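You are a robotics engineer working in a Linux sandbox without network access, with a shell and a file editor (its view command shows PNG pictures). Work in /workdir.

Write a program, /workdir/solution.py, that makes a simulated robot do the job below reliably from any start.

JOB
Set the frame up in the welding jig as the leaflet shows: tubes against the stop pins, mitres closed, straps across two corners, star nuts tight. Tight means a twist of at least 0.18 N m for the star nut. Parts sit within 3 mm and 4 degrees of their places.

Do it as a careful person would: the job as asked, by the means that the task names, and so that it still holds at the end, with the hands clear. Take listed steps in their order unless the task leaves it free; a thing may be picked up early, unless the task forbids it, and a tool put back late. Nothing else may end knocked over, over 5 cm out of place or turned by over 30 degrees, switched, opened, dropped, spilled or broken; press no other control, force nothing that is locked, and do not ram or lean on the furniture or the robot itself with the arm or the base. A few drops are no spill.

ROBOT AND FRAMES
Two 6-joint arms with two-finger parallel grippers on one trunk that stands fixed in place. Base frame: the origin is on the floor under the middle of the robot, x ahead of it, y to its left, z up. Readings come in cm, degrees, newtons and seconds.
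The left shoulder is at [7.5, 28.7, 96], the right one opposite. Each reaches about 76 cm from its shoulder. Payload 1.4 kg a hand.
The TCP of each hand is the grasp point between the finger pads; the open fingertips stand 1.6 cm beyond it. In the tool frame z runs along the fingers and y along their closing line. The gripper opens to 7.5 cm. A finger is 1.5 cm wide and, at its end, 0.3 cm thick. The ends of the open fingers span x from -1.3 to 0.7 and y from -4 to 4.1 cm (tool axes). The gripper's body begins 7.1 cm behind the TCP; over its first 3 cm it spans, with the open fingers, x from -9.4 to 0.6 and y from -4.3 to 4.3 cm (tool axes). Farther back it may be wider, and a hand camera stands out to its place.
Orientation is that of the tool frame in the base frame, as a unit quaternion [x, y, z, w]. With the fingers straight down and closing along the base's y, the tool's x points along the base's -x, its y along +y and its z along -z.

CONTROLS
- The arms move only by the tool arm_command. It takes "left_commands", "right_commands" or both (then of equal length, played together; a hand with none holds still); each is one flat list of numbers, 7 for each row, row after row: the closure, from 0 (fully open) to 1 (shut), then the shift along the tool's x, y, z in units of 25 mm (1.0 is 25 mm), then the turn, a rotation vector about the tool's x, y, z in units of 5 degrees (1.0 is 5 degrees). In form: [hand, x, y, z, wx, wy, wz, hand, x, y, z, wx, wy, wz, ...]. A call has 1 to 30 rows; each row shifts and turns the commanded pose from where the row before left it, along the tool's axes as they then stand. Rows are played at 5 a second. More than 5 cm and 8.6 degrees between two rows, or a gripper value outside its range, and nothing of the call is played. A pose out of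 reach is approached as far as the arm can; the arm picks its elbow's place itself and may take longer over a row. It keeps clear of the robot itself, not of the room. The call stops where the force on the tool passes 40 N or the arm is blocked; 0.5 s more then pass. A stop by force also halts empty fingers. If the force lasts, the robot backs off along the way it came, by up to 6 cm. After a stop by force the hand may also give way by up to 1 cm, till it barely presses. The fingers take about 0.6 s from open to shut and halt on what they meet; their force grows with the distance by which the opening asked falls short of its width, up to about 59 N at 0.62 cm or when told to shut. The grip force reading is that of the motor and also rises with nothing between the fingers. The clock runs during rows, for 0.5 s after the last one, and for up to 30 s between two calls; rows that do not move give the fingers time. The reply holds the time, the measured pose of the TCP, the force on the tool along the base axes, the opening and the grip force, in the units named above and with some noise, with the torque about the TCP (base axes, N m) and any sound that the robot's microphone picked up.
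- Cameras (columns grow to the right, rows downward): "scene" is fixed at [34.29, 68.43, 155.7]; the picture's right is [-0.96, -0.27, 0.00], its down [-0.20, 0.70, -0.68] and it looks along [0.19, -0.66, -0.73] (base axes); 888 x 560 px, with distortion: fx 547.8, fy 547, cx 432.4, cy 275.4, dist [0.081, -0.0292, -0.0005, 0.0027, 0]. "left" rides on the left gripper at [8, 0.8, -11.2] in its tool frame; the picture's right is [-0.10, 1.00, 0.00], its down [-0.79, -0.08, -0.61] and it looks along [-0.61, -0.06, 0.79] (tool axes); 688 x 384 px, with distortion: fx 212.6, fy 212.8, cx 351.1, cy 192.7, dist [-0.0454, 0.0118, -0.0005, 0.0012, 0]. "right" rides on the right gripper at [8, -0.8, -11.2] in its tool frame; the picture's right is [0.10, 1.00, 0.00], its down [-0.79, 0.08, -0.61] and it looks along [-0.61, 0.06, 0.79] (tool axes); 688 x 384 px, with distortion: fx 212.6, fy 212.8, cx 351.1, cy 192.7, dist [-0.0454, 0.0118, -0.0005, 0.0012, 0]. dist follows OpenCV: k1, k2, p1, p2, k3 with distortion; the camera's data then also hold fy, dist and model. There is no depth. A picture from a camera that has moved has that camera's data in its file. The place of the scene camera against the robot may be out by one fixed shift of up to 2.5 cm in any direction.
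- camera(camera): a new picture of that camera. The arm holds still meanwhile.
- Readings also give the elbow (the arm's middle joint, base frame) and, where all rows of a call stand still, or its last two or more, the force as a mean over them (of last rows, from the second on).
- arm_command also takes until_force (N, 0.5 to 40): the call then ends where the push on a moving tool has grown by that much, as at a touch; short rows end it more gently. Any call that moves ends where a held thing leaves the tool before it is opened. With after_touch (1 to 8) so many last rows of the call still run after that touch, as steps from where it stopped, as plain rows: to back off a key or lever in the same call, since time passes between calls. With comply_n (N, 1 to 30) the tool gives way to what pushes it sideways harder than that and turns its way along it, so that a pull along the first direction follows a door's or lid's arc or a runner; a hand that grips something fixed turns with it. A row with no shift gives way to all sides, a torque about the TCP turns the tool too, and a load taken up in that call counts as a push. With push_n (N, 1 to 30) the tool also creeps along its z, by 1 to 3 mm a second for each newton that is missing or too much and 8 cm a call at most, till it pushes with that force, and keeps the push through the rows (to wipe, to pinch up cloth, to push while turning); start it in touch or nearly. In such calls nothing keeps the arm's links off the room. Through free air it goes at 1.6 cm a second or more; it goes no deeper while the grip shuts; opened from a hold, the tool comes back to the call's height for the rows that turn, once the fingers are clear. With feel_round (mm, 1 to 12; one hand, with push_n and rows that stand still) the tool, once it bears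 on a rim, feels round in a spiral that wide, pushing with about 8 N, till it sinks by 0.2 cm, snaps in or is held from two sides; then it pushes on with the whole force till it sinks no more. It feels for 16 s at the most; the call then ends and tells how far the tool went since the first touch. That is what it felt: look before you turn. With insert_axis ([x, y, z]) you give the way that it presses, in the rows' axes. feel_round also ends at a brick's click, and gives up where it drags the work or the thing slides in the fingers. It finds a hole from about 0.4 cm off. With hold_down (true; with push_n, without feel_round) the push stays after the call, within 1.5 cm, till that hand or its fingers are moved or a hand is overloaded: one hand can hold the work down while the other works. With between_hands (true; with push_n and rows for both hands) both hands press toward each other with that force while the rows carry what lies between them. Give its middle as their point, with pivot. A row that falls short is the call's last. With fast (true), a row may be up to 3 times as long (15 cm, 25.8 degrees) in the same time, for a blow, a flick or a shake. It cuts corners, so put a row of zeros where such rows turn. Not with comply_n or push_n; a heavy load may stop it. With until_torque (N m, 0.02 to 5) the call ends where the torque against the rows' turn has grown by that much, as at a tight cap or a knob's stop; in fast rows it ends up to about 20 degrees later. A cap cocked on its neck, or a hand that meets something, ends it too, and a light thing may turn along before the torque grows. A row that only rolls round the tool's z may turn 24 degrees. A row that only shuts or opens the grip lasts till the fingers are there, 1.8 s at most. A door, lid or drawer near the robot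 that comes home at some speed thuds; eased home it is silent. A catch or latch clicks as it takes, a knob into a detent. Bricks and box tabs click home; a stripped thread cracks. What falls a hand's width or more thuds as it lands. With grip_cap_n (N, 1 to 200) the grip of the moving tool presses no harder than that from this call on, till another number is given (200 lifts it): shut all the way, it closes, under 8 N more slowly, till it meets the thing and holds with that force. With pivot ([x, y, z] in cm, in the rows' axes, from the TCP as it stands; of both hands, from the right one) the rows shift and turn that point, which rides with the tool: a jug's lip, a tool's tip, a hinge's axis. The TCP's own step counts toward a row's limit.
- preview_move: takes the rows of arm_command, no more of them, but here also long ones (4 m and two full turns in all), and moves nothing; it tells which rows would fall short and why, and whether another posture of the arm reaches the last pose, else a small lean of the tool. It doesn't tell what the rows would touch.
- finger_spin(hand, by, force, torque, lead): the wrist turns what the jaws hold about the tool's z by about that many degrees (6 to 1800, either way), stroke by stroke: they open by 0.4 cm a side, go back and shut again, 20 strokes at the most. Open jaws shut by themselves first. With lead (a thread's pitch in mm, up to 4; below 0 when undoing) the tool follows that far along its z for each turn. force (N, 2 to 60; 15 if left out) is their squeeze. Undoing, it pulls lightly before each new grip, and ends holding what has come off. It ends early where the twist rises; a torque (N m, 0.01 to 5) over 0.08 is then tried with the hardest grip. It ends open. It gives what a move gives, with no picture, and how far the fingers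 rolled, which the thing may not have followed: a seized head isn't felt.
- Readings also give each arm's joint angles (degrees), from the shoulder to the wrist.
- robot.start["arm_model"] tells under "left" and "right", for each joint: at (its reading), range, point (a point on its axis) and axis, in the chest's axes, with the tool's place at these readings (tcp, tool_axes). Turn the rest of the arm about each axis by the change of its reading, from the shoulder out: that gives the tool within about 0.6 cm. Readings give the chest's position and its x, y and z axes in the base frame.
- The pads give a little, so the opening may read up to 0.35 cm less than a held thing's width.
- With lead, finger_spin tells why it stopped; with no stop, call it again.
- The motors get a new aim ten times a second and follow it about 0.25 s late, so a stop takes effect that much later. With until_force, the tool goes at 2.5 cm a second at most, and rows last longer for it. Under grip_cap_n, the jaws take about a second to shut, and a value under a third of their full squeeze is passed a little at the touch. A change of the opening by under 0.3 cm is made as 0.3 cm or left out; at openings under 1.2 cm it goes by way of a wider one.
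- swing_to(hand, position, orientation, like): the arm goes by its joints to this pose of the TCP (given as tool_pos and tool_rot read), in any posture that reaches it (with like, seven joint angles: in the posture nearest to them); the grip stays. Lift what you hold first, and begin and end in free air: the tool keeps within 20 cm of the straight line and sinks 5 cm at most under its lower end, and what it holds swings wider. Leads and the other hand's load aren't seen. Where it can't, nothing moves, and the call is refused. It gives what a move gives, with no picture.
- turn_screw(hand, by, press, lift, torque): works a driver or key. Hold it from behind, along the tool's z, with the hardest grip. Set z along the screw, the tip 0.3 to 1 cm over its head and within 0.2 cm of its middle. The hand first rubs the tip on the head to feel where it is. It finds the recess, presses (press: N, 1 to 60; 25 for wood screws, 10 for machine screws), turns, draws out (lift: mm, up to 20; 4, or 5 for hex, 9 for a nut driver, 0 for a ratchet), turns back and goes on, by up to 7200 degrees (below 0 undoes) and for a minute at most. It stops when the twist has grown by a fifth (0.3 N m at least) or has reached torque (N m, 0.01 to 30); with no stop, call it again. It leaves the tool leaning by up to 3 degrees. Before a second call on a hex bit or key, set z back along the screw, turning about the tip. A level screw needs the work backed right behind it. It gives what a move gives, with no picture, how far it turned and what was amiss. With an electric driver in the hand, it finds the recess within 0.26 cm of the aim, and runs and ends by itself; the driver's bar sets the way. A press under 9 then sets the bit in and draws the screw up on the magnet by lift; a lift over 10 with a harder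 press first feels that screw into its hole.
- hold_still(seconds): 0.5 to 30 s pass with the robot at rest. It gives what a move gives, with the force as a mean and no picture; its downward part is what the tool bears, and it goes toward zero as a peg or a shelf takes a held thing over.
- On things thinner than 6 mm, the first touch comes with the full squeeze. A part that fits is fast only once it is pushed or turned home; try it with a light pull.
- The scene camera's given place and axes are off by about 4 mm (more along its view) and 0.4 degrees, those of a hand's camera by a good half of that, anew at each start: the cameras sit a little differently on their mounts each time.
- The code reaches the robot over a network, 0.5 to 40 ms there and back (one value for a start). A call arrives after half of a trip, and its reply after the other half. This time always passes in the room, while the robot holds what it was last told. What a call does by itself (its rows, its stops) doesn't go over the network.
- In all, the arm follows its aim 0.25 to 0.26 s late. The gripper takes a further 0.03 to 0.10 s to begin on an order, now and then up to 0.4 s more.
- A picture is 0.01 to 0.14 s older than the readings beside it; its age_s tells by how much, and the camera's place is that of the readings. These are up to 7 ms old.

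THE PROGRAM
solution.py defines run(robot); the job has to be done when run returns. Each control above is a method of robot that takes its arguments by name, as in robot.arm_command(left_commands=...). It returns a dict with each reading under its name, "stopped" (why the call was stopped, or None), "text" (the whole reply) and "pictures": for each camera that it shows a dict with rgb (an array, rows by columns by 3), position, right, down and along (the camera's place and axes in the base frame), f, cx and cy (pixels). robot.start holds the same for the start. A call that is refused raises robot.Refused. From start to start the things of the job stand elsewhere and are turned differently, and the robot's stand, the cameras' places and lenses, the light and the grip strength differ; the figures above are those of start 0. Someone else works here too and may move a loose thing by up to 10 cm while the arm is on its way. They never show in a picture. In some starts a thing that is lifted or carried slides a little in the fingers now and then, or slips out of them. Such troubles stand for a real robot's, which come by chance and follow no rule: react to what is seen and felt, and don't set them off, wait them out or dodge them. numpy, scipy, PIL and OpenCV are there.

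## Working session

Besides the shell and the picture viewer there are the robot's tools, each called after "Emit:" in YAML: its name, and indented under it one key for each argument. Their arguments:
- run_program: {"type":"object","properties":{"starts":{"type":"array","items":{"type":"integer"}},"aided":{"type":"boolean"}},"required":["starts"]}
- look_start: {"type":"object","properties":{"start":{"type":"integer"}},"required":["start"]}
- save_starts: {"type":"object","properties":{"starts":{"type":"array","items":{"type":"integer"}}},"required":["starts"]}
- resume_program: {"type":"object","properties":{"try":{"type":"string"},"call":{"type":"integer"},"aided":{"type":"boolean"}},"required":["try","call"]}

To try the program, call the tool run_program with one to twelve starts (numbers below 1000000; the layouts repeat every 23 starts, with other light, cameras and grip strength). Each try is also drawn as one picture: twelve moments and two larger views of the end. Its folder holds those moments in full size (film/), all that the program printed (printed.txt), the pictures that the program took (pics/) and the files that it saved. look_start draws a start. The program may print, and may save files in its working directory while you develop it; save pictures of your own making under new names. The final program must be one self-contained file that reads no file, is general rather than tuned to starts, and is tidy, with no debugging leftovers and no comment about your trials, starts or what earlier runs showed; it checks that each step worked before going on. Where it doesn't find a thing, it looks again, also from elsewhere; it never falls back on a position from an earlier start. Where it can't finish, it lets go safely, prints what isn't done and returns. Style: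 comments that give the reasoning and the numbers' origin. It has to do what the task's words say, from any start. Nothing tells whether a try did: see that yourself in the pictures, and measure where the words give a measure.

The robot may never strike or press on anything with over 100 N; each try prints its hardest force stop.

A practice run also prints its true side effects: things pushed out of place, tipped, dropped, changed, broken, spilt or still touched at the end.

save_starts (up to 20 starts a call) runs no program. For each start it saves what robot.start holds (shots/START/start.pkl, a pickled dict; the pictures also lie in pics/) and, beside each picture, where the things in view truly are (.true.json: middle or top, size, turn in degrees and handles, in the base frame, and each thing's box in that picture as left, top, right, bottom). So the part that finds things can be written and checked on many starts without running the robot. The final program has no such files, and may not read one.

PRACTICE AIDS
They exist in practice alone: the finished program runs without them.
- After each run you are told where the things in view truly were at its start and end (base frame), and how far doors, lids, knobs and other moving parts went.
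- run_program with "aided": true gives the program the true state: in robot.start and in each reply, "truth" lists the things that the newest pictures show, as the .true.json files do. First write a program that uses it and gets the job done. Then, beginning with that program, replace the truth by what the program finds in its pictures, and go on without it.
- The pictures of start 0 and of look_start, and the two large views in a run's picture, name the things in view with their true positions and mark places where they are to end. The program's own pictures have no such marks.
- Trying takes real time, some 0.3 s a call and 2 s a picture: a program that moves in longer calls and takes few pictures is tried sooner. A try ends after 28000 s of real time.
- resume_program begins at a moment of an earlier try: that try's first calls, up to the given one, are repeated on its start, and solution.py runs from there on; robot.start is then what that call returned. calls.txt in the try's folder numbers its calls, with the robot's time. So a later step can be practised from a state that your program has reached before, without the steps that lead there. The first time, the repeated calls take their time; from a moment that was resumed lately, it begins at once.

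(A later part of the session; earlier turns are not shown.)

Emit:
run_program:
  starts: [9,15,17]
  aided: true

```text
start 9: the program crashed; ended at 418 s after 185 calls; force stops 0; side effects: none; picture: runs/028_start9/film.png
truly, at the start (base frame, cm): red stop pin middle [63.3, 11.2, 76.2], turned -65.0 degrees; red stop pin middle [53.5, -5.5, 76.7], turned -90.0 degrees; red stop pin middle [45.7, -15.6, 76.2], turned -108.0 degrees; red stop pin middle [69.4, -15.9, 76.2], turned -55.0 degrees; long mitred tube middle [66.2, 49.6, 75.0], turned -81.0 degrees; long mitred tube middle [54.5, 54.3, 75.0], turned -74.0 degrees; short mitred tube middle [42.6, 56.4, 75.0], turned -108.0 degrees; short mitred tube middle [43.3, 38.4, 75.0], turned -166.0 degrees; corner strap middle [37.2, -5.4, 74.5], turned -118.0 degrees; corner strap middle [44.9, -0.2, 74.5], turned -91.0 degrees; star nut middle [46.4, -9.5, 75.0], turned 29.0 degrees; star nut middle [44.4, -27.1, 75.0], turned 49.0 degrees; large gear wheel middle [47.5, -72.2, 74.8], turned -90.0 degrees; stop pin holder middle [53.5, -8.1, 75.2], turned -90.0 degrees
truly, at the end (base frame, cm): red stop pin middle [63.3, 11.2, 76.2], turned -65.0 degrees; red stop pin middle [48.5, 33.0, 76.8], turned -59.0 degrees; red stop pin middle [45.7, -15.6, 76.2], turned -108.0 degrees; red stop pin middle [69.4, -15.9, 76.2], turned -55.0 degrees; long mitred tube middle [66.2, 49.6, 75.0], turned -81.0 degrees; long mitred tube middle [54.5, 54.3, 75.0], turned -74.0 degrees; short mitred tube middle [42.6, 56.4, 75.0], turned -108.0 degrees; short mitred tube middle [43.3, 38.4, 75.0], turned -166.0 degrees; corner strap middle [37.2, -5.4, 74.5], turned -118.0 degrees; corner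 strap middle [44.9, -0.2, 74.5], turned -91.0 degrees; star nut middle [46.4, -9.5, 75.0], turned 29.0 degrees; star nut middle [44.4, -27.1, 75.0], turned 49.0 degrees; large gear wheel middle [47.5, -72.2, 74.8], turned -90.0 degrees; long gear shaft middle [56.5, -72.8, 78.3], turned -90.0 degrees
LEG 1.35 1 L stop pin p35 t0 [  7.54 -25.94   3.54] lean33 j9 r2.2 [ 2.5 12.5  3.8] lean35 j55 r1.4
   sight stop pin [-0.31 -0.09  0.    0.01  0.04 -0.  ] 0.08 0.73 51
   at grip [ 0.04 -0.07  0.15 -0.04 -0.17 -0.05]
   gripped [ 0.03 -0.08  0.15 -0.03 -0.19 -0.06] 2.4 53.8
   inspect [-0.01  0.01 -0.   -0.1  -0.01  0.07] 0.55 45 2.4
   inspect [-0.02  0.01  0.   -0.08 -0.13  0.06] 0.47 45 2.4
   [172] above tip [-0.04  0.04  2.2 ] rot [0.08 0.15 0.25] F [-0.7  0.2 -2.6] M [ 0.    0.   -0.02] open 2.4 
   [173] peck tip [0.13 0.07 1.44] rot [ 0.29 -0.37  0.11] F [-0.9  0.3 -1.1] M [ 0.   -0.01  0.  ] open 2.4 
   [174] seat tip [ 0.16  0.1  -0.03] rot [ 0.32 -0.4   0.15] F [-0.8 -0.5  0.6] M [ 0.    0.04 -0.03] open 2.4 
LEG 1.0 1 L long tube p0 t0 [-20.97  48.16   1.  ] lean0 j31 r2.2 [5.25 0.   3.6 ] lean0 j19 r1.4
   sight long tube [-0.05 -0.2  -0.   -0.01 -0.   -0.53] -0.01 0.45 87
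   at grip [ 0.01 -0.03  0.27  0.27 -0.12 -0.13]
   gripped [ 0.01 -0.04  0.26  0.27 -0.13 -0.13] 0.0 41.5
Traceback (most recent call last):
  File "solution.py", line 1535, in run
    legs=best_leg(b,kind,[G]); leg=legs[0]; a=b.arms[leg[1]]; b.take(a,leg[0],leg[2]); wander(a,8)
                                                              ~~~~~~^^^^^^^^^^^^^^^^^
  File "solution.py", line 1347, in take
    self.inspect(arm)
    ~~~~~~~~~~~~^^^^^
  File "solution.py", line 1314, in inspect
    raise Trouble(f"the {load.kind.name} has slipped out")
<run_path>.Trouble: the long tube has slipped out

start 15: the program ran to its end; ended at 586 s after 279 calls; force stops 0; side effects: none; picture: runs/028_start15/film.png
truly, at the start (base frame, cm): red stop pin middle [59.5, 13.5, 76.2], turned -176.0 degrees; red stop pin middle [48.3, -3.3, 76.7], turned -92.0 degrees; red stop pin middle [48.1, -8.5, 76.7], turned -92.0 degrees; red stop pin middle [59.5, 0.7, 76.2], turned 59.0 degrees; long mitred tube middle [61.1, 53.7, 75.0], turned -62.0 degrees; long mitred tube middle [47.2, 59.1, 75.0], turned -94.0 degrees; short mitred tube middle [33.6, 64.5, 75.0], turned -95.0 degrees; short mitred tube middle [31.3, 47.6, 75.0], turned -121.0 degrees; corner strap middle [29.9, 7.2, 74.5], turned 54.0 degrees; corner strap middle [39.8, -2.2, 74.5], turned -100.0 degrees; star nut middle [30.1, -9.9, 75.0], turned 83.0 degrees; star nut middle [39.4, -13.0, 75.0], turned -34.0 degrees; stop pin holder middle [48.2, -5.9, 75.2], turned -92.0 degrees
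truly, at the end (base frame, cm): red stop pin middle [59.5, 13.5, 76.2], turned -176.0 degrees; red stop pin middle [43.5, 38.0, 76.8], turned -57.0 degrees; red stop pin middle [48.1, -8.5, 76.7], turned -91.0 degrees; long mitred tube middle [61.1, 53.7, 75.0], turned -62.0 degrees; long mitred tube middle [46.6, 25.5, 77.6], turned 90.0 degrees; short mitred tube middle [33.6, 64.5, 75.0], turned -95.0 degrees; short mitred tube middle [31.3, 47.6, 75.0], turned -121.0 degrees; corner strap middle [29.9, 7.2, 74.5], turned 54.0 degrees; corner strap middle [39.8, -2.2, 74.5], turned -100.0 degrees; star nut middle [30.1, -9.9, 75.0], turned 83.0 degrees; star nut middle [39.4, -13.0, 75.0], turned -34.0 degrees; welding jig leaflet middle [74.7, 20.5, 87.3], turned -90.0 degrees; large gear wheel middle [42.5, -67.2, 74.8], turned -90.0 degrees; stop pin holder middle [48.2, -5.9, 75.2], turned -91.0 degrees; long gear shaft middle [51.5, -67.8, 78.3], turned -90.0 degrees; large gear wheel middle [42.5, -76.7, 74.8], turned -90.0 degrees

   [180] peck tip [0.31 0.09 2.16] rot [ 0.05 -0.48  0.21] F [-1.4  0.7  6.5] M [0.07 0.05 0.04] open 2.36 
   [183] above tip [0.   0.01 2.26] rot [-0.1  -0.08  0.38] F [ 1.   0.1 -0.8] M [0.   0.02 0.05] open 2.36 
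   [184] peck tip [0.16 0.06 2.14] rot [ 0.16 -0.41  0.09] F [-2.7 -2.1  3.6] M [-0.04 -0.01  0.01] open 2.36 
   [190] above tip [-0.08  0.02  2.34] rot [-0.13  0.15 -0.03] F [ 0.2  0.8 -1.9] M [0.   0.04 0.  ] open 2.36 
   [191] peck tip [0.32 0.06 2.15] rot [ 0.22 -0.58 -0.15] F [-2.6 -0.4  4.4] M [0.02 0.02 0.03] open 2.36 
   [195] above tip [0.13 0.06 2.32] rot [0.03 0.01 0.22] F [-1.  -1.1 -0.9] M [ 0.   -0.03  0.02] open 2.36 
   [196] peck tip [0.46 0.04 2.17] rot [ 0.25 -0.71  0.  ] F [-2.1 -0.7  4.2] M [0.01 0.07 0.02] open 2.36 
   [200] above tip [0.01 0.05 2.3 ] rot [-0.    0.13 -0.01] F [ 0.1 -0.4 -1. ] M [0.01 0.   0.  ] open 2.36 
   [201] peck tip [0.28 0.14 2.12] rot [ 0.05 -0.43 -0.05] F [-2.5 -0.6  4.1] M [0.05 0.03 0.01] open 2.36 
   [205] above tip [0.  0.1 2.5] rot [ 0.21 -0.16 -0.15] F [ 0.5 -0.3 -1.5] M [ 0.03 -0.05 -0.01] open 2.36 
   [206] peck tip [0.18 0.07 2.12] rot [ 0.17 -0.52 -0.14] F [-0.6  0.7  4.3] M [0.02 0.02 0.01] open 2.36 
   [211] above tip [-0.17  0.04  2.35] rot [0.01 0.08 0.06] F [ 0.5 -0.3 -1.4] M [0.02 0.03 0.01] open 2.36 
   [212] peck tip [-0.12 -0.06  1.39] rot [-0.04 -0.1  -0.07] F [-0.6 -0.4 -2.3] M [ 0.   -0.02  0.02] open 2.36 
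   [213] seat tip [-0.05 -0.07  0.94] rot [-0.04 -0.3   0.01] F [-1.7 -0.9  5.1] M [0.   0.11 0.06] open 2.36 
   [214] seat tip [-0.04 -0.05  0.74] rot [-0.1  -0.14  0.06] F [-2.3 -0.6  5.5] M [-0.04  0.2   0.04] open 2.36 
   [215] seat tip [ 0.18 -0.01  0.05] rot [ 0.03 -0.43 -0.08] F [-4.  -0.5  8.2] M [-0.08  0.11 -0.04] open 2.36 
LEG 1.0 1 L long tube p0 t0 [ 6.11 33.47  1.02] lean0 j9 r2.2 [5.25 0.   3.6 ] lean0 j38 r2.2
   sight long tube [ 0.14  0.04  0.   -0.15  0.01 -0.11] 0.01 0.93 94
   at grip [ 0.04  0.03  0.24 -0.04 -0.09 -0.17]
   gripped [ 0.04  0.04  0.25  0.05 -0.07 -0.19] 1.98 52.2
   inspect [-0.07  0.   -0.01  0.01  0.23 -0.19] 0.83 34 1.98
   inspect [-0.15  0.01 -0.01  0.04  0.52 -0.02] 0.51 35 1.98
   [274] seat tip [ 0.39 -0.11  0.43] rot [-0.56 -0.74 -0.16] F [-0.5  0.2 -0.5] M [-0.13  0.03 -0.05] open 1.98 
   [275] seat tip [ 0.4  -0.1   0.23] rot [-0.55 -0.84 -0.13] F [-0.6  0.2  0.5] M [-0.06  0.05  0.  ] open 1.98 
   [276] seat tip [ 0.39 -0.18  0.17] rot [-0.53 -0.84 -0.26] F [-3.2 -0.4  5.9] M [-0.36  0.07 -0.23] open 1.98

start 17: the program crashed; ended at 304 s after 122 calls; force stops 0; side effects: none; picture: runs/028_start17/film.png
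truly, at the start (base frame, cm): red stop pin middle [64.8, -3.4, 76.2], turned -36.0 degrees; red stop pin middle [59.2, 2.1, 76.2], turned 3.0 degrees; red stop pin middle [60.7, -19.3, 76.2], turned -20.0 degrees; red stop pin middle [49.7, -24.8, 76.2], turned -131.0 degrees; long mitred tube middle [62.8, 55.6, 75.0], turned -147.0 degrees; long mitred tube middle [48.9, 49.0, 75.0], turned -87.0 degrees; short mitred tube middle [38.9, 60.7, 75.0], turned -112.0 degrees; short mitred tube middle [39.0, 42.5, 75.0], turned -6.0 degrees; corner strap middle [39.1, -0.6, 74.5], turned -36.0 degrees; corner strap middle [47.1, 1.9, 74.5], turned -81.0 degrees; star nut middle [34.1, -11.6, 75.0], turned -164.0 degrees; star nut middle [42.7, -8.6, 75.0], turned -104.0 degrees; large gear wheel middle [47.5, -72.2, 74.8], turned -90.0 degrees
truly, at the end (base frame, cm): red stop pin middle [64.8, -3.4, 76.2], turned -36.0 degrees; red stop pin middle [58.9, 2.2, 76.2], turned 4.0 degrees; red stop pin middle [60.7, -19.3, 76.2], turned -20.0 degrees; red stop pin middle [49.7, -24.8, 76.2], turned -131.0 degrees; long mitred tube middle [62.8, 55.6, 75.0], turned -147.0 degrees; long mitred tube middle [48.9, 49.0, 75.0], turned -87.0 degrees; short mitred tube middle [38.9, 60.7, 75.0], turned -112.0 degrees; short mitred tube middle [39.0, 42.5, 75.0], turned -6.0 degrees; corner strap middle [39.1, -0.6, 74.5], turned -36.0 degrees; corner strap middle [47.1, 1.9, 74.5], turned -81.0 degrees; star nut middle [42.7, -8.6, 75.0], turned -104.0 degrees; stop pin holder middle [53.5, -8.1, 75.2], turned -90.0 degrees; welding jig leaflet middle [80.0, 20.4, 87.3], turned -88.0 degrees; large gear wheel middle [47.5, -72.2, 74.8], turned -90.0 degrees; long gear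 shaft middle [56.5, -72.8, 78.3], turned -90.0 degrees
LEG 1.27 1 L stop pin p30 t0 [ 13.19 -18.41   3.25] lean29 j8 r2.2 [ 2.5 12.5  3.8] lean30 j56 r2.2
   sight stop pin [ 0.31 -0.18 -0.   -0.02  0.01  0.  ] -0.0 0.6 69
   at grip [ 0.13  0.08  0.03 -0.14 -0.05  0.17]
   gripped [ 0.07 -0.03  0.01 -0.04 -0.07  0.07] 2.38 58.9
Traceback (most recent call last):
  File "solution.py", line 1535, in run
    legs=best_leg(b,kind,[G]); leg=legs[0]; a=b.arms[leg[1]]; b.take(a,leg[0],leg[2]); wander(a,8)
                                                              ~~~~~~^^^^^^^^^^^^^^^^^
  File "solution.py", line 1344, in take
    arm.glide(shifted(T, HOVER * UP), 5)
    ~~~~~~~~~^^^^^^^^^^^^^^^^^^^^^^^^^^^
  File "solution.py", line 938, in glide
    self.follow(self.joints(np.array([nudged(start, s * step) for s in eased(count)])), free=free)
    ~~~~~~~~~~~^^^^^^^^^^^^^^^^^^^^^^^^^^^^^^^^^^^^^^^^^^^^^^^^^^^^^^^^^^^^^^^^^^^^^^^^^^^^^^^^^^^
  File "solution.py", line 1462, in _spy_follow
    q0=self.q; r=_follow(self,path,*a,**k); miss=self.q-path[-1]
                 ~~~~~~~^^^^^^^^^^^^^^^^^^
  File "solution.py", line 915, in follow
    self.send(np.clip([*aims, aims[-1], path[-1]], JOINT_LOW + 0.3, JOINT_HIGH - 0.3), openings)
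    ~~~~~~~~~^^^^^^^^^^^^^^^^^^^^^^^^^^^^^^^^^^^^^^^^^^^^^^^^^^^^^^^^^^^^^^^^^^^^^^^^^^^^^^^^^^^
  File "solution.py", line 900, in send
    raise Trouble(f"the {self.side} arm was stopped: {reply['stopped']}")
<run_path>.Trouble: the left arm was stopped: stopped in row 6 (left hand): the held thing left the tool; the commanded pose is now the measured one
```

```bash
cd /workdir/dev && cat > t1.py <<'E'
from lib import *
import pickle,glob,sys
np.set_printoptions(suppress=True,precision=2,linewidth=200)
def load(run): return pickle.load(open(glob.glob(f'../runs/{run}/moves.pkl')[0],'rb'))
if __name__=='__main__':
  M=load('028_start15'); off={'left':np.zeros(6),'right':np.zeros(6)}
  for m in M:
    miss=m['q']-m['path'][-1]; d=m['path'][-1]-m['path'][max(-len(m['path']),-5)] if len(m['path'])>5 else m['path'][-1]-m['q0']
    if m['n']>60 and m['side']=='left' and m['n']<215: print(m['n'],m['load'] and m['load'][0][:4],m['free'],'q',m['q'][:4].round(0),'d',d[:5],'miss',miss[:5],'raw',(miss+off[m['side']])[:5])
    if m['free']: off[m['side']]+=0.5*miss
E
python3 t1.py
```

```text
85 None True q [ 14. -24. 146.  16.] d [-3.41 -3.08  5.86 -6.49  1.64] miss [ 0.25 -0.38 -0.09  0.33  0.19] raw [ 0.27 -0.57 -0.21  0.47  0.11]
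86 None True q [ 13. -19. 152.   5.] d [ -0.38   4.72   6.29 -10.91  -0.15] miss [-0.17  0.39  0.13 -0.08 -0.12] raw [-0.03  0.   -0.03  0.23 -0.1 ]
87 None True q [ 13. -24. 146.  15.] d [ 0.12 -4.65 -6.33 10.6   0.04] miss [-0.06 -0.38  0.17 -0.23 -0.12] raw [-0.   -0.57  0.08  0.04 -0.16]
88 None True q [ 13. -19. 152.   5.] d [  0.16   4.64   5.96 -10.24   0.17] miss [ 0.01  0.36  0.06  0.15 -0.  ] raw [ 0.04 -0.02  0.05  0.3  -0.1 ]
89 None True q [ 13. -23. 146.  15.] d [ 0.01 -4.62 -6.19 10.32 -0.  ] miss [-0.12 -0.15 -0.08 -0.11 -0.1 ] raw [-0.09 -0.35 -0.06  0.12 -0.2 ]
90 None True q [-46.  32.  75.  36.] d [-4.24  4.   -5.07  1.49 -0.68] miss [ 0.11 -0.03 -0.02 -0.01  0.21] raw [ 0.09 -0.3  -0.04  0.16  0.06]
91 None True q [-46.  33.  81.  29.] d [-0.29  1.22  6.31 -7.38 -0.34] miss [ 0.04 -0.09 -0.09  0.18 -0.28] raw [ 0.07 -0.38 -0.13  0.35 -0.32]
92 None True q [-46.  33.  76.  36.] d [-0.   -1.02 -6.12  7.16  0.3 ] miss [ 0.09  0.22  0.53 -0.41  0.01] raw [ 0.14 -0.11  0.45 -0.15 -0.17]
93 None True q [-46.  33.  81.  29.] d [-0.13  0.81  5.69 -6.93  0.04] miss [ 0.   -0.28  0.01  0.01 -0.04] raw [ 0.1  -0.5   0.2   0.07 -0.22]
94 None True q [-46.  33.  75.  36.] d [ 0.04 -0.76 -6.23  7.33  0.07] miss [-0.06  0.25  0.32 -0.13 -0.06] raw [ 0.03 -0.11  0.52 -0.06 -0.26]
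95 None True q [-37.  16.  99.  24.] d [ 2.25 -4.02  5.77 -2.86  0.29] miss [-0.19  0.15 -0.21  0.22 -0.02] raw [-0.12 -0.09  0.14  0.22 -0.25]
96 None True q [-37.  18. 105.  17.] d [ 0.31  1.88  5.87 -7.9  -0.  ] miss [-0.14 -0.08 -0.3   0.38 -0.09] raw [-0.17 -0.24 -0.05  0.49 -0.33]
97 None True q [-37.  16. 100.  23.] d [ 0.18 -1.87 -5.3   7.24  0.11] miss [-0.07 -0.14  0.45 -0.58  0.08] raw [-0.17 -0.34  0.54 -0.28 -0.2 ]
98 None True q [-37.  18. 105.  17.] d [ 0.03  2.09  5.08 -6.99 -0.11] miss [-0.08 -0.2   0.    0.06 -0.01] raw [-0.22 -0.47  0.32  0.07 -0.25]
99 None True q [-36.  16. 100.  24.] d [ 0.12 -1.75 -5.53  7.51  0.  ] miss [ 0.08 -0.07  0.48 -0.34 -0.  ] raw [-0.1  -0.44  0.8  -0.3  -0.25]
100 None True q [-21.   6. 111.  43.] d [ 1.83 -1.27  1.32  2.28 -0.04] miss [-0.28  0.22 -0.39 -0.04 -0.28] raw [-0.42 -0.19  0.17 -0.17 -0.53]
101 None True q [-21.   8. 117.  35.] d [ 0.25  1.99  6.31 -8.01  0.2 ] miss [0.02 0.   0.05 0.08 0.02] raw [-0.26 -0.3   0.41 -0.07 -0.37]
102 None True q [-21.   5. 111.  43.] d [ 0.01 -2.13 -5.9   7.92  0.04] miss [-0.02 -0.01 -0.08 -0.03 -0.05] raw [-0.29 -0.31  0.31 -0.15 -0.43]
103 None True q [-21.   7. 117.  35.] d [-0.    2.13  5.86 -7.96  0.05] miss [ 0.27 -0.2   0.12  0.29  0.28] raw [-0.02 -0.5   0.48  0.16 -0.12]
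104 None True q [-21.   6. 111.  43.] d [-0.24 -1.93 -5.91  7.71 -0.26] miss [ 0.09  0.08  0.15 -0.1   0.13] raw [-0.06 -0.32  0.56 -0.09 -0.14]
105 None True q [-12.  -8. 126.  44.] d [ 0.54 -0.78  0.82  0.06 -0.34] miss [-0.2  -0.25  0.13 -0.03 -0.08] raw [-0.31 -0.61  0.62 -0.07 -0.28]
106 None True q [-12.  -5. 132.  35.] d [ 0.3   2.82  6.1  -8.7   0.07] miss [-0.11  0.25  0.04 -0.23 -0.07] raw [-0.31 -0.24  0.6  -0.28 -0.31]
107 None True q [-11.  -8. 125.  44.] d [ 0.12 -2.74 -6.2   8.9   0.09] miss [ 0.08  0.03 -0.4   0.11  0.11] raw [-0.18 -0.33  0.18 -0.06 -0.16]
108 None True q [-11.  -5. 132.  35.] d [-0.09  2.46  6.49 -8.78 -0.09] miss [ 0.01  0.26 -0.15  0.1  -0.02] raw [-0.21 -0.09  0.23 -0.01 -0.24]
109 None True q [-11.  -8. 126.  43.] d [-0.04 -2.75 -5.95  8.57 -0.  ] miss [ 0.12 -0.23  0.21 -0.42  0.02] raw [-0.1  -0.44  0.52 -0.49 -0.21]
110 None True q [-17.  41.  63.  45.] d [-0.34  2.8  -3.61  0.09  0.3 ] miss [ 0.07 -0.24  0.14 -0.07  0.13] raw [-0.08 -0.57  0.55 -0.35 -0.09]
111 None True q [-18.  41.  69.  37.] d [-0.21  0.92  6.83 -7.49 -0.05] miss [ 0.05  0.01 -0.14  0.17 -0.14] raw [-0.07 -0.44  0.34 -0.14 -0.3 ]
112 None True q [-17.  41.  64.  44.] d [-0.04 -0.61 -6.77  7.34  0.13] miss [ 0.1   0.21  0.78 -0.72 -0.02] raw [ 0.   -0.23  1.19 -0.95 -0.25]
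113 None True q [-18.  41.  70.  37.] d [-0.11  0.31  6.12 -6.79  0.03] miss [-0.06 -0.13  0.16  0.18 -0.03] raw [-0.11 -0.47  0.97 -0.4  -0.27]
114 None True q [-17.  41.  62.  45.] d [ 0.07 -0.41 -7.07  7.33  0.04] miss [ 0.12  0.3  -0.47  0.24  0.06] raw [ 0.05 -0.1   0.42 -0.25 -0.19]
115 None True q [-27.   2. 131.  -3.] d [-0.48 -2.05  3.61 -2.54 -0.25] miss [ 0.05 -0.2  -0.1   0.27  0.21] raw [ 0.04 -0.45  0.55 -0.11 -0.01]
116 None True q [-27.   7. 136. -13.] d [-0.12  5.14  4.43 -9.51 -0.34] miss [-0.14 -0.11 -0.15  0.4  -0.23] raw [-0.13 -0.47  0.45  0.15 -0.35]
117 None True q [-27.   2. 132.  -4.] d [ 0.18 -4.75 -4.11  8.8   0.26] miss [-0.   -0.05  0.04 -0.29  0.01] raw [-0.06 -0.46  0.56 -0.33 -0.22]
118 None True q [-27.   7. 136. -13.] d [ 0.05  4.91  4.16 -8.85  0.03] miss [-0.16  0.03  0.1  -0.16 -0.03] raw [-0.23 -0.4   0.65 -0.34 -0.26]
119 None True q [-27.   2. 132.  -4.] d [ 0.22 -4.89 -4.3   9.3   0.06] miss [ 0.   -0.15  0.3  -0.31 -0.02] raw [-0.14 -0.56  0.89 -0.57 -0.27]
120 None True q [-50.  23.  93.  26.] d [-3.61  3.2  -6.    4.54  0.12] miss [ 0.2  -0.17  0.23 -0.19  0.42] raw [ 0.05 -0.66  0.98 -0.61  0.16]
121 None True q [-51.  25.  98.  18.] d [-0.43  2.31  5.07 -7.16 -0.43] miss [-0.08 -0.17  0.24  0.06 -0.16] raw [-0.13 -0.75  1.1  -0.45 -0.21]
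122 None True q [-50.  23.  92.  26.] d [ 0.13 -1.88 -5.48  7.24  0.09] miss [-0.02  0.37 -0.1  -0.12  0.  ] raw [-0.11 -0.29  0.88 -0.61 -0.12]
123 None True q [-50.  25.  97.  19.] d [ 0.03  1.6   5.34 -7.18 -0.01] miss [ 0.07 -0.12 -0.27  0.57  0.01] raw [-0.03 -0.6   0.66  0.02 -0.11]
124 None True q [-50.  23.  92.  26.] d [-0.   -1.85 -4.97  6.73  0.01] miss [-0.01  0.28 -0.2  -0.03 -0.01] raw [-0.07 -0.26  0.6  -0.29 -0.12]
125 None True q [-38.  59.  51.  50.] d [ 0.32  4.82 -2.84  0.6  -0.05] miss [-0.12  0.04 -0.86  0.26 -0.06] raw [-0.19 -0.36 -0.17 -0.02 -0.18]
127 None True q [-38.  59.  53.  49.] d [-0.06 -0.19  1.32 -0.49  0.  ] miss [ 0.01  0.18  0.49 -0.39 -0.02] raw [-0.11 -0.2   0.75 -0.53 -0.17]
128 None True q [-38.  61.  56.  43.] d [-0.07  1.94  3.52 -5.77  0.01] miss [ 0.02 -0.36  0.13  0.33  0.01] raw [-0.1  -0.65  0.64 -0.01 -0.15]
130 stop True q [-38.  60.  53.  49.] d [ 0.02 -1.73 -4.07  5.77  0.02] miss [ 0.05  0.81  0.8  -0.07  0.09] raw [-0.05  0.34  1.38 -0.25 -0.07]
132 stop True q [-38.   2. 117.  28.] d [-0.01 -4.34  5.39 -1.97  0.38] miss [ 0.07 -0.2   0.34  0.45  0.04] raw [-0.02 -0.26  1.32  0.24 -0.08]
133 stop True q [-38.   5. 123.  19.] d [-0.15  2.82  5.38 -8.77  0.03] miss [-0.09 -0.1   0.23  0.08 -0.12] raw [-0.14 -0.27  1.38  0.09 -0.21]
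134 stop True q [-38.   2. 117.  27.] d [ 0.07 -2.43 -5.89  8.19  0.14] miss [-0.01 -0.4   0.52 -0.2   0.03] raw [-0.11 -0.62  1.78 -0.15 -0.12]
135 stop True q [-38.   5. 122.  19.] d [-0.01  2.94  5.08 -8.02 -0.06] miss [-0.04  0.12 -0.01  0.01  0.08] raw [-0.14 -0.3   1.51 -0.04 -0.06]
136 stop True q [-38.   2. 117.  27.] d [ 0.09 -2.66 -5.58  8.21 -0.06] miss [ 0.08 -0.16  0.25 -0.03  0.03] raw [-0.04 -0.52  1.76 -0.08 -0.07]
137 stop True q [ 0. 44. 54. 63.] d [ 2.74  2.99 -4.44  2.53 -0.07] miss [-0.23  0.42 -1.25  0.6   0.34] raw [-0.3  -0.02  0.38  0.54  0.26]
138 stop True q [ 0. 44. 63. 54.] d [ 0.31 -0.44  9.39 -8.64 -0.41] miss [-0.11  0.28 -0.1  -0.2   0.31] raw [-0.3   0.05  0.91  0.04  0.4 ]
139 stop True q [ 0. 44. 55. 63.] d [ 0.11 -0.25 -7.97  8.18 -0.31] miss [-0.05  0.21 -0.16  0.21  0.03] raw [-0.3   0.13  0.8   0.34  0.27]
140 stop True q [ 0. 44. 63. 55.] d [ 0.06 -0.31  8.23 -8.19 -0.03] miss [ 0.04  0.25 -0.1   0.2   0.09] raw [-0.23  0.26  0.78  0.45  0.35]
141 stop True q [ 0. 44. 55. 62.] d [-0.05 -0.15 -7.97  7.78 -0.09] miss [-0.05 -0.01 -0.02 -0.14 -0.07] raw [-0.31  0.13  0.81  0.21  0.23]
142 stop True q [-10.   1. 123.  18.] d [-0.89 -3.54  5.63 -3.73  0.62] miss [-0.04 -0.32  0.17  0.56 -0.49] raw [-0.32 -0.18  0.99  0.84 -0.22]
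143 stop True q [-10.   5. 128.  10.] d [-0.12  3.66  5.09 -9.16  0.59] miss [-0.04 -0.02  0.02  0.26 -0.27] raw [-0.34 -0.04  0.92  0.82 -0.25]
144 stop True q [-10.   2. 123.  17.] d [ 0.04 -3.26 -5.21  8.29  0.28] miss [ 0.21 -0.05  0.47 -0.41  0.11] raw [-0.11 -0.09  1.38  0.27 -0.01]
145 stop True q [-10.   5. 127.  10.] d [-0.19  3.34  4.66 -8.08 -0.11] miss [ 0.03  0.15 -0.43  0.41 -0.06] raw [-0.19  0.09  0.72  0.89 -0.12]
146 stop True q [-10.   2. 123.  18.] d [-0.04 -3.43 -4.7   8.09  0.04] miss [ 0.1  -0.1   0.21  0.03 -0.05] raw [-0.1  -0.08  1.15  0.72 -0.14]
147 stop True q [-9. 43. 63. 39.] d [ 0.13  4.08 -5.79  2.02 -0.42] miss [-0.13 -0.26 -0.86  0.77  0.53] raw [-0.28 -0.29  0.18  1.47  0.41]
148 stop True q [-9. 44. 70. 31.] d [ 0.3   1.48  6.91 -7.96 -0.62] miss [-0.03 -0.15 -0.24  0.26  0.13] raw [-0.24 -0.32  0.37  1.35  0.28]
149 stop True q [-9. 43. 65. 38.] d [ 0.03 -0.99 -5.74  6.88 -0.13] miss [-0.01  0.44  0.37  0.03 -0.16] raw [-0.23  0.2   0.86  1.24  0.06]
150 stop True q [-9. 44. 69. 32.] d [ 0.    0.62  5.62 -7.17  0.15] miss [ 0.05 -0.07 -0.74  0.46 -0.06] raw [-0.18 -0.09 -0.07  1.69  0.07]
151 stop True q [-9. 43. 64. 38.] d [-0.05 -0.99 -5.24  6.68  0.1 ] miss [-0.15  0.6   0.16 -0.37 -0.  ] raw [-0.36  0.55  0.46  1.09  0.1 ]
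153 stop True q [-37.  12. 102.  59.] d [-1.15 -1.27  1.48  0.9  -0.19] miss [ 0.05 -0.57  0.6  -1.28 -0.36] raw [-0.23 -0.32  0.99 -0.01 -0.26]
154 stop True q [-37.  14. 107.  52.] d [-0.26  2.31  5.48 -6.48  0.29] miss [ 0.22 -0.2   0.2  -0.65 -0.07] raw [-0.03 -0.24  0.88 -0.02 -0.15]
155 stop True q [-38.  12. 101.  60.] d [-0.17 -1.47 -6.22  8.36  0.15] miss [-0.12 -0.27  0.29 -0.36 -0.05] raw [-0.27 -0.41  1.07 -0.05 -0.17]
156 stop True q [-38.  14. 107.  52.] d [ 0.08  1.93  5.67 -7.34  0.08] miss [-0.1   0.   -0.05 -0.07 -0.06] raw [-0.31 -0.27  0.88  0.06 -0.2 ]
157 stop True q [-37.  12. 101.  60.] d [ 0.18 -1.67 -5.9   7.78  0.07] miss [-0.03  0.13 -0.02 -0.27  0.  ] raw [-0.29 -0.14  0.88 -0.17 -0.17]
158 stop True q [  9.  13. 106.  28.] d [ 2.57  0.    0.25 -1.82  0.19] miss [0.1  0.47 0.49 0.52 0.15] raw [-0.17  0.26  1.39  0.48 -0.02]
159 stop True q [  9.  15. 110.  20.] d [-0.02  1.9   5.   -8.34 -0.14] miss [ 0.01 -0.1  -0.52  0.83 -0.06] raw [-0.21 -0.07  0.62  1.05 -0.16]
160 stop True q [  9.  12. 106.  27.] d [-0.04 -2.18 -4.91  6.94  0.01] miss [ 0.13 -0.1   0.49 -0.16 -0.01] raw [-0.09 -0.12  1.37  0.47 -0.14]
161 stop True q [  9.  15. 111.  20.] d [-0.12  2.37  4.87 -7.55  0.03] miss [-0.01 -0.22 -0.33  0.41  0.09] raw [-0.16 -0.29  0.8   0.96 -0.04]
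162 stop True q [  8.  12. 106.  27.] d [-0.07 -2.05 -5.03  7.31 -0.09] miss [-0.13 -0.07  0.36 -0.22 -0.11] raw [-0.29 -0.25  1.32  0.54 -0.2 ]
163 stop True q [-24.  29.  74.  66.] d [-5.18  2.65 -5.01  6.24 -0.26] miss [ 0.01 -0.57  0.39 -0.55 -0.98] raw [-0.21 -0.79  1.53  0.1  -1.12]
164 stop True q [-25.  30.  81.  59.] d [-0.1   1.17  6.81 -7.16  0.92] miss [-0.15 -0.13  0.03  0.08 -0.6 ] raw [-0.36 -0.64  1.37  0.46 -1.23]
165 stop True q [-24.  30.  74.  66.] d [ 0.17 -0.38 -7.16  7.58  0.71] miss [ 0.06  0.24  0.14 -0.17 -0.51] raw [-0.23 -0.33  1.49  0.24 -1.44]
166 stop True q [-25.  30.  81.  59.] d [-0.01  0.2   6.99 -7.48  0.51] miss [-0.1  -0.15  0.22 -0.24 -0.41] raw [-0.36 -0.6   1.64  0.09 -1.6 ]
167 stop True q [-24.  29.  74.  66.] d [ 0.12 -0.32 -7.35  7.9   0.42] miss [ 0.08 -0.09  0.38 -0.36 -0.02] raw [-0.23 -0.62  1.9  -0.15 -1.41]
168 stop True q [-42.  39.  75.  18.] d [-1.13  0.65  0.02 -3.24  0.09] miss [ 0.17 -0.05 -0.14  1.57  0.39] raw [-0.09 -0.62  1.58  1.6  -1.01]
169 stop True q [-42.  42.  79.  11.] d [-0.34  2.17  4.93 -8.4  -0.42] miss [ 0.13  0.19 -0.99  0.74  0.22] raw [-0.05 -0.4   0.65  1.56 -0.99]
170 stop True q [-42.  40.  75.  17.] d [-0.09 -2.24 -3.73  6.03 -0.3 ] miss [ 0.02  0.45 -0.02  0.35  0.09] raw [-0.1  -0.05  1.13  1.54 -1.01]
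171 stop True q [-42.  41.  79.  10.] d [-0.06  1.51  4.69 -7.08 -0.12] miss [ 0.01 -0.19 -0.3   0.26  0.1 ] raw [-0.09 -0.47  0.84  1.63 -0.95]
172 stop True q [-42.  40.  75.  16.] d [ 0.02 -1.77 -4.37  6.46 -0.07] miss [-0.    0.25  0.49 -0.54 -0.1 ] raw [-0.1  -0.12  1.48  0.96 -1.11]
173 stop True q [ 13.  24. 113.  23.] d [ 0.    5.3  -1.62  0.    0.  ] miss [-0.37  0.33  0.91 -1.31  1.59] raw [-0.47  0.08  2.14 -0.08  0.54]
175 stop True q [ 13.  26. 113.  21.] d [ 0.48  1.1  -0.23 -0.96 -1.62] miss [-0.21  0.29 -0.11 -0.57  0.92] raw [-0.49  0.21  1.57  0.    0.67]
176 stop True q [ 13.  25. 113.  21.] d [ 0.21 -0.29  0.11  0.51 -1.02] miss [-0.33  0.04  0.35 -0.58  0.23] raw [-0.71  0.1   1.98 -0.29  0.44]
177 stop True q [ 13.  25. 113.  22.] d [ 0.33 -0.09 -0.33  0.64 -0.23] miss [-0.18  0.04  0.32 -0.42  0.21] raw [-0.73  0.12  2.13 -0.42  0.53]
178 stop True q [ 13.  25. 113.  22.] d [ 0.18 -0.06 -0.34  0.42 -0.21] miss [-0.08  0.07  0.23 -0.14 -0.09] raw [-0.72  0.18  2.2  -0.35  0.34]
179 stop True q [ 13.  25. 113.  22.] d [ 0.08 -0.08 -0.23  0.14  0.09] miss [ 0.03  0.08 -0.19  0.15  0.11] raw [-0.65  0.22  1.9  -0.14  0.49]
180 stop False q [ 13.  26. 113.  21.] d [-0.02  1.53  1.18 -2.74 -0.08] miss [ 0.04 -1.1  -0.96  1.65 -0.03] raw [-0.63 -0.93  1.03  1.44  0.41]
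181 stop False q [ 13.  26. 113.  22.] d [-0.06 -0.61 -0.09  1.2   0.  ] miss [-0.04  0.38  0.07  0.09 -0.1 ] raw [-0.71  0.56  2.05 -0.12  0.34]
182 stop True q [ 13.  25. 113.  22.] d [ 0.02 -0.27  0.05 -0.35  0.1 ] miss [ 0.04  0.12  0.16 -0.17  0.12] raw [-0.63  0.3   2.15 -0.38  0.56]
183 stop True q [ 13.  25. 113.  22.] d [-0.03 -0.12 -0.15  0.12 -0.09] miss [ 0.06  0.06  0.14 -0.3  -0.02] raw [-0.59  0.3   2.21 -0.6   0.48]
184 stop False q [ 13.  26. 113.  21.] d [-0.06  1.55  0.83 -2.27 -0.  ] miss [-0.04 -1.3  -0.62  1.56 -0.1 ] raw [-0.66 -1.04  1.51  1.11  0.39]
185 stop False q [ 13.  25. 113.  22.] d [ 0.   -0.41 -0.46  1.32  0.1 ] miss [0.09 0.18 0.08 0.3  0.01] raw [-0.53  0.44  2.21 -0.14  0.5 ]
186 stop True q [ 13.  25. 113.  22.] d [-0.08 -0.07 -0.02 -0.56  0.01] miss [ 0.01 -0.01  0.    0.14 -0.03] raw [-0.61  0.26  2.14 -0.31  0.46]
187 stop True q [ 13.  25. 113.  22.] d [-0.05  0.01 -0.   -0.19  0.03] miss [ 0.04  0.01 -0.01 -0.13 -0.02] raw [-0.58  0.27  2.13 -0.5   0.45]
188 stop True q [ 13.  25. 113.  22.] d [-0.06 -0.    0.01  0.13  0.03] miss [ 0.08  0.04 -0.02  0.23 -0.04] raw [-0.51  0.3   2.11 -0.21  0.42]
189 stop True q [ 13.  25. 113.  22.] d [-0.11 -0.04  0.02 -0.21  0.05] miss [ 0.09  0.01 -0.04 -0.09 -0.04] raw [-0.46  0.3   2.08 -0.42  0.4 ]
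190 stop True q [ 13.  25. 113.  22.] d [-0.12 -0.02  0.05  0.08  0.05] miss [ 0.12  0.03 -0.05  0.22  0.15] raw [-0.39  0.32  2.06 -0.16  0.57]
191 stop False q [ 13.  26. 113.  21.] d [-0.11  1.58  1.05 -2.8  -0.13] miss [-0.06 -1.18 -0.78  1.47 -0.08] raw [-0.51 -0.88  1.29  1.21  0.42]
192 stop False q [ 13.  26. 113.  22.] d [ 0.05 -0.53 -0.28  1.42  0.04] miss [-0.04  0.33  0.07  0.11  0.06] raw [-0.49  0.64  2.15 -0.15  0.55]
193 stop True q [ 13.  26. 113.  22.] d [ 0.02 -0.01 -0.32 -0.26 -0.06] miss [-0.08  0.07  0.04 -0.05 -0.02] raw [-0.53  0.37  2.12 -0.31  0.48]
194 stop True q [ 13.  26. 113.  22.] d [ 0.09 -0.07 -0.06  0.01  0.  ] miss [ 0.01  0.    0.04 -0.34  0.1 ] raw [-0.49  0.34  2.14 -0.63  0.59]
195 stop True q [ 13.  26. 113.  22.] d [ 0.04 -0.   -0.04  0.34 -0.1 ] miss [ 0.08  0.07 -0.04 -0.01 -0.11] raw [-0.41  0.41  2.08 -0.47  0.43]
196 stop False q [ 13.  26. 113.  21.] d [-0.05  1.53  1.03 -2.54  0.09] miss [-0.14 -1.29 -0.62  1.23 -0.09] raw [-0.59 -0.91  1.48  0.76  0.39]
197 stop False q [ 13.  26. 112.  23.] d [ 0.1  -0.42 -0.42  1.62  0.11] miss [ 0.    0.31 -0.05  0.21 -0.01] raw [-0.45  0.69  2.05 -0.25  0.47]
198 stop True q [ 13.  26. 113.  22.] d [ 0.23 -0.26  0.2  -0.49  0.1 ] miss [-0.06  0.15 -0.04  0.06  0.01] raw [-0.51  0.53  2.06 -0.41  0.5 ]
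199 stop True q [ 13.  25. 113.  22.] d [ 0.12 -0.15  0.07 -0.12  0.01] miss [-0.13  0.03 -0.06 -0.07 -0.01] raw [-0.6   0.48  2.02 -0.5   0.48]
200 stop True q [ 13.  26. 113.  22.] d [ 0.13 -0.03  0.07  0.07  0.01] miss [-0.07  0.04  0.05  0.04 -0.04] raw [-0.61  0.51  2.1  -0.42  0.45]
201 stop False q [ 14.  26. 113.  21.] d [ 0.08  1.56  0.96 -2.62  0.04] miss [-0.01 -1.17 -0.79  1.6   0.07] raw [-0.59 -0.68  1.28  1.15  0.54]
202 stop False q [ 14.  26. 112.  23.] d [-0.   -0.54 -0.31  1.29 -0.06] miss [ 0.    0.36 -0.12  0.37 -0.04] raw [-0.57  0.85  1.95 -0.07  0.43]
203 stop True q [ 14.  25. 113.  22.] d [ 0.04 -0.46  0.52 -0.74  0.04] miss [ 0.04 -0.17 -0.05  0.01  0.07] raw [-0.54  0.32  2.02 -0.44  0.54]
204 stop True q [ 14.  25. 113.  22.] d [-0.03  0.17  0.11 -0.06 -0.07] miss [-0.03 -0.18 -0.03 -0.05 -0.05] raw [-0.59  0.22  2.01 -0.5   0.46]
205 stop True q [ 13.  25. 113.  22.] d [0.02 0.21 0.03 0.05 0.03] miss [-0.11 -0.2  -0.01  0.06 -0.14] raw [-0.68  0.11  2.02 -0.41  0.35]
206 stop False q [ 13.  26. 113.  21.] d [ 0.13  1.85  1.   -2.64  0.15] miss [-0.16 -1.34 -0.64  1.41 -0.03] raw [-0.79 -1.13  1.39  0.97  0.38]
207 stop False q [ 13.  25. 113.  22.] d [ 0.15 -0.45 -0.48  1.49  0.05] miss [-0.12  0.31  0.16  0.11  0.04] raw [-0.75  0.53  2.18 -0.33  0.45]
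208 stop True q [ 13.  25. 113.  22.] d [-0.02 -0.35  0.13 -0.46 -0.08] miss [ 0.09  0.26 -0.03  0.16  0.2 ] raw [-0.54  0.48  2.   -0.29  0.61]
209 stop True q [ 13.  25. 113.  22.] d [-0.1  -0.26  0.05 -0.21 -0.22] miss [-0.03  0.16  0.16 -0.18 -0.07] raw [-0.61  0.5   2.17 -0.54  0.44]
210 stop True q [ 13.  25. 113.  22.] d [-0.02 -0.16 -0.15  0.18  0.02] miss [ 0.14  0.12 -0.11 -0.07  0.07] raw [-0.45  0.54  1.98 -0.53  0.54]
211 stop True q [ 13.  25. 113.  22.] d [-0.15 -0.12  0.08  0.1  -0.06] miss [-0.02 -0.    0.    0.1  -0.05] raw [-0.55  0.48  2.03 -0.39  0.46]
212 stop False q [ 13.  26. 114.  20.] d [-0.04  1.61  1.01 -2.69  0.04] miss [-0.08 -0.4   0.    0.39  0.07] raw [-0.61  0.08  2.04 -0.05  0.56]
213 stop False q [ 13.  27. 115.  18.] d [ 0.03  2.6   0.67 -3.18 -0.07] miss [-0.02 -2.04 -0.22  1.96  0.07] raw [-0.56 -1.56  1.81  1.52  0.56]
214 stop False q [ 13.  27. 114.  18.] d [ 0.04  2.76  0.52 -2.97 -0.09] miss [ 0.02 -2.33 -0.68  2.88  0.1 ] raw [-0.51 -1.85  1.35  2.44  0.59]
```

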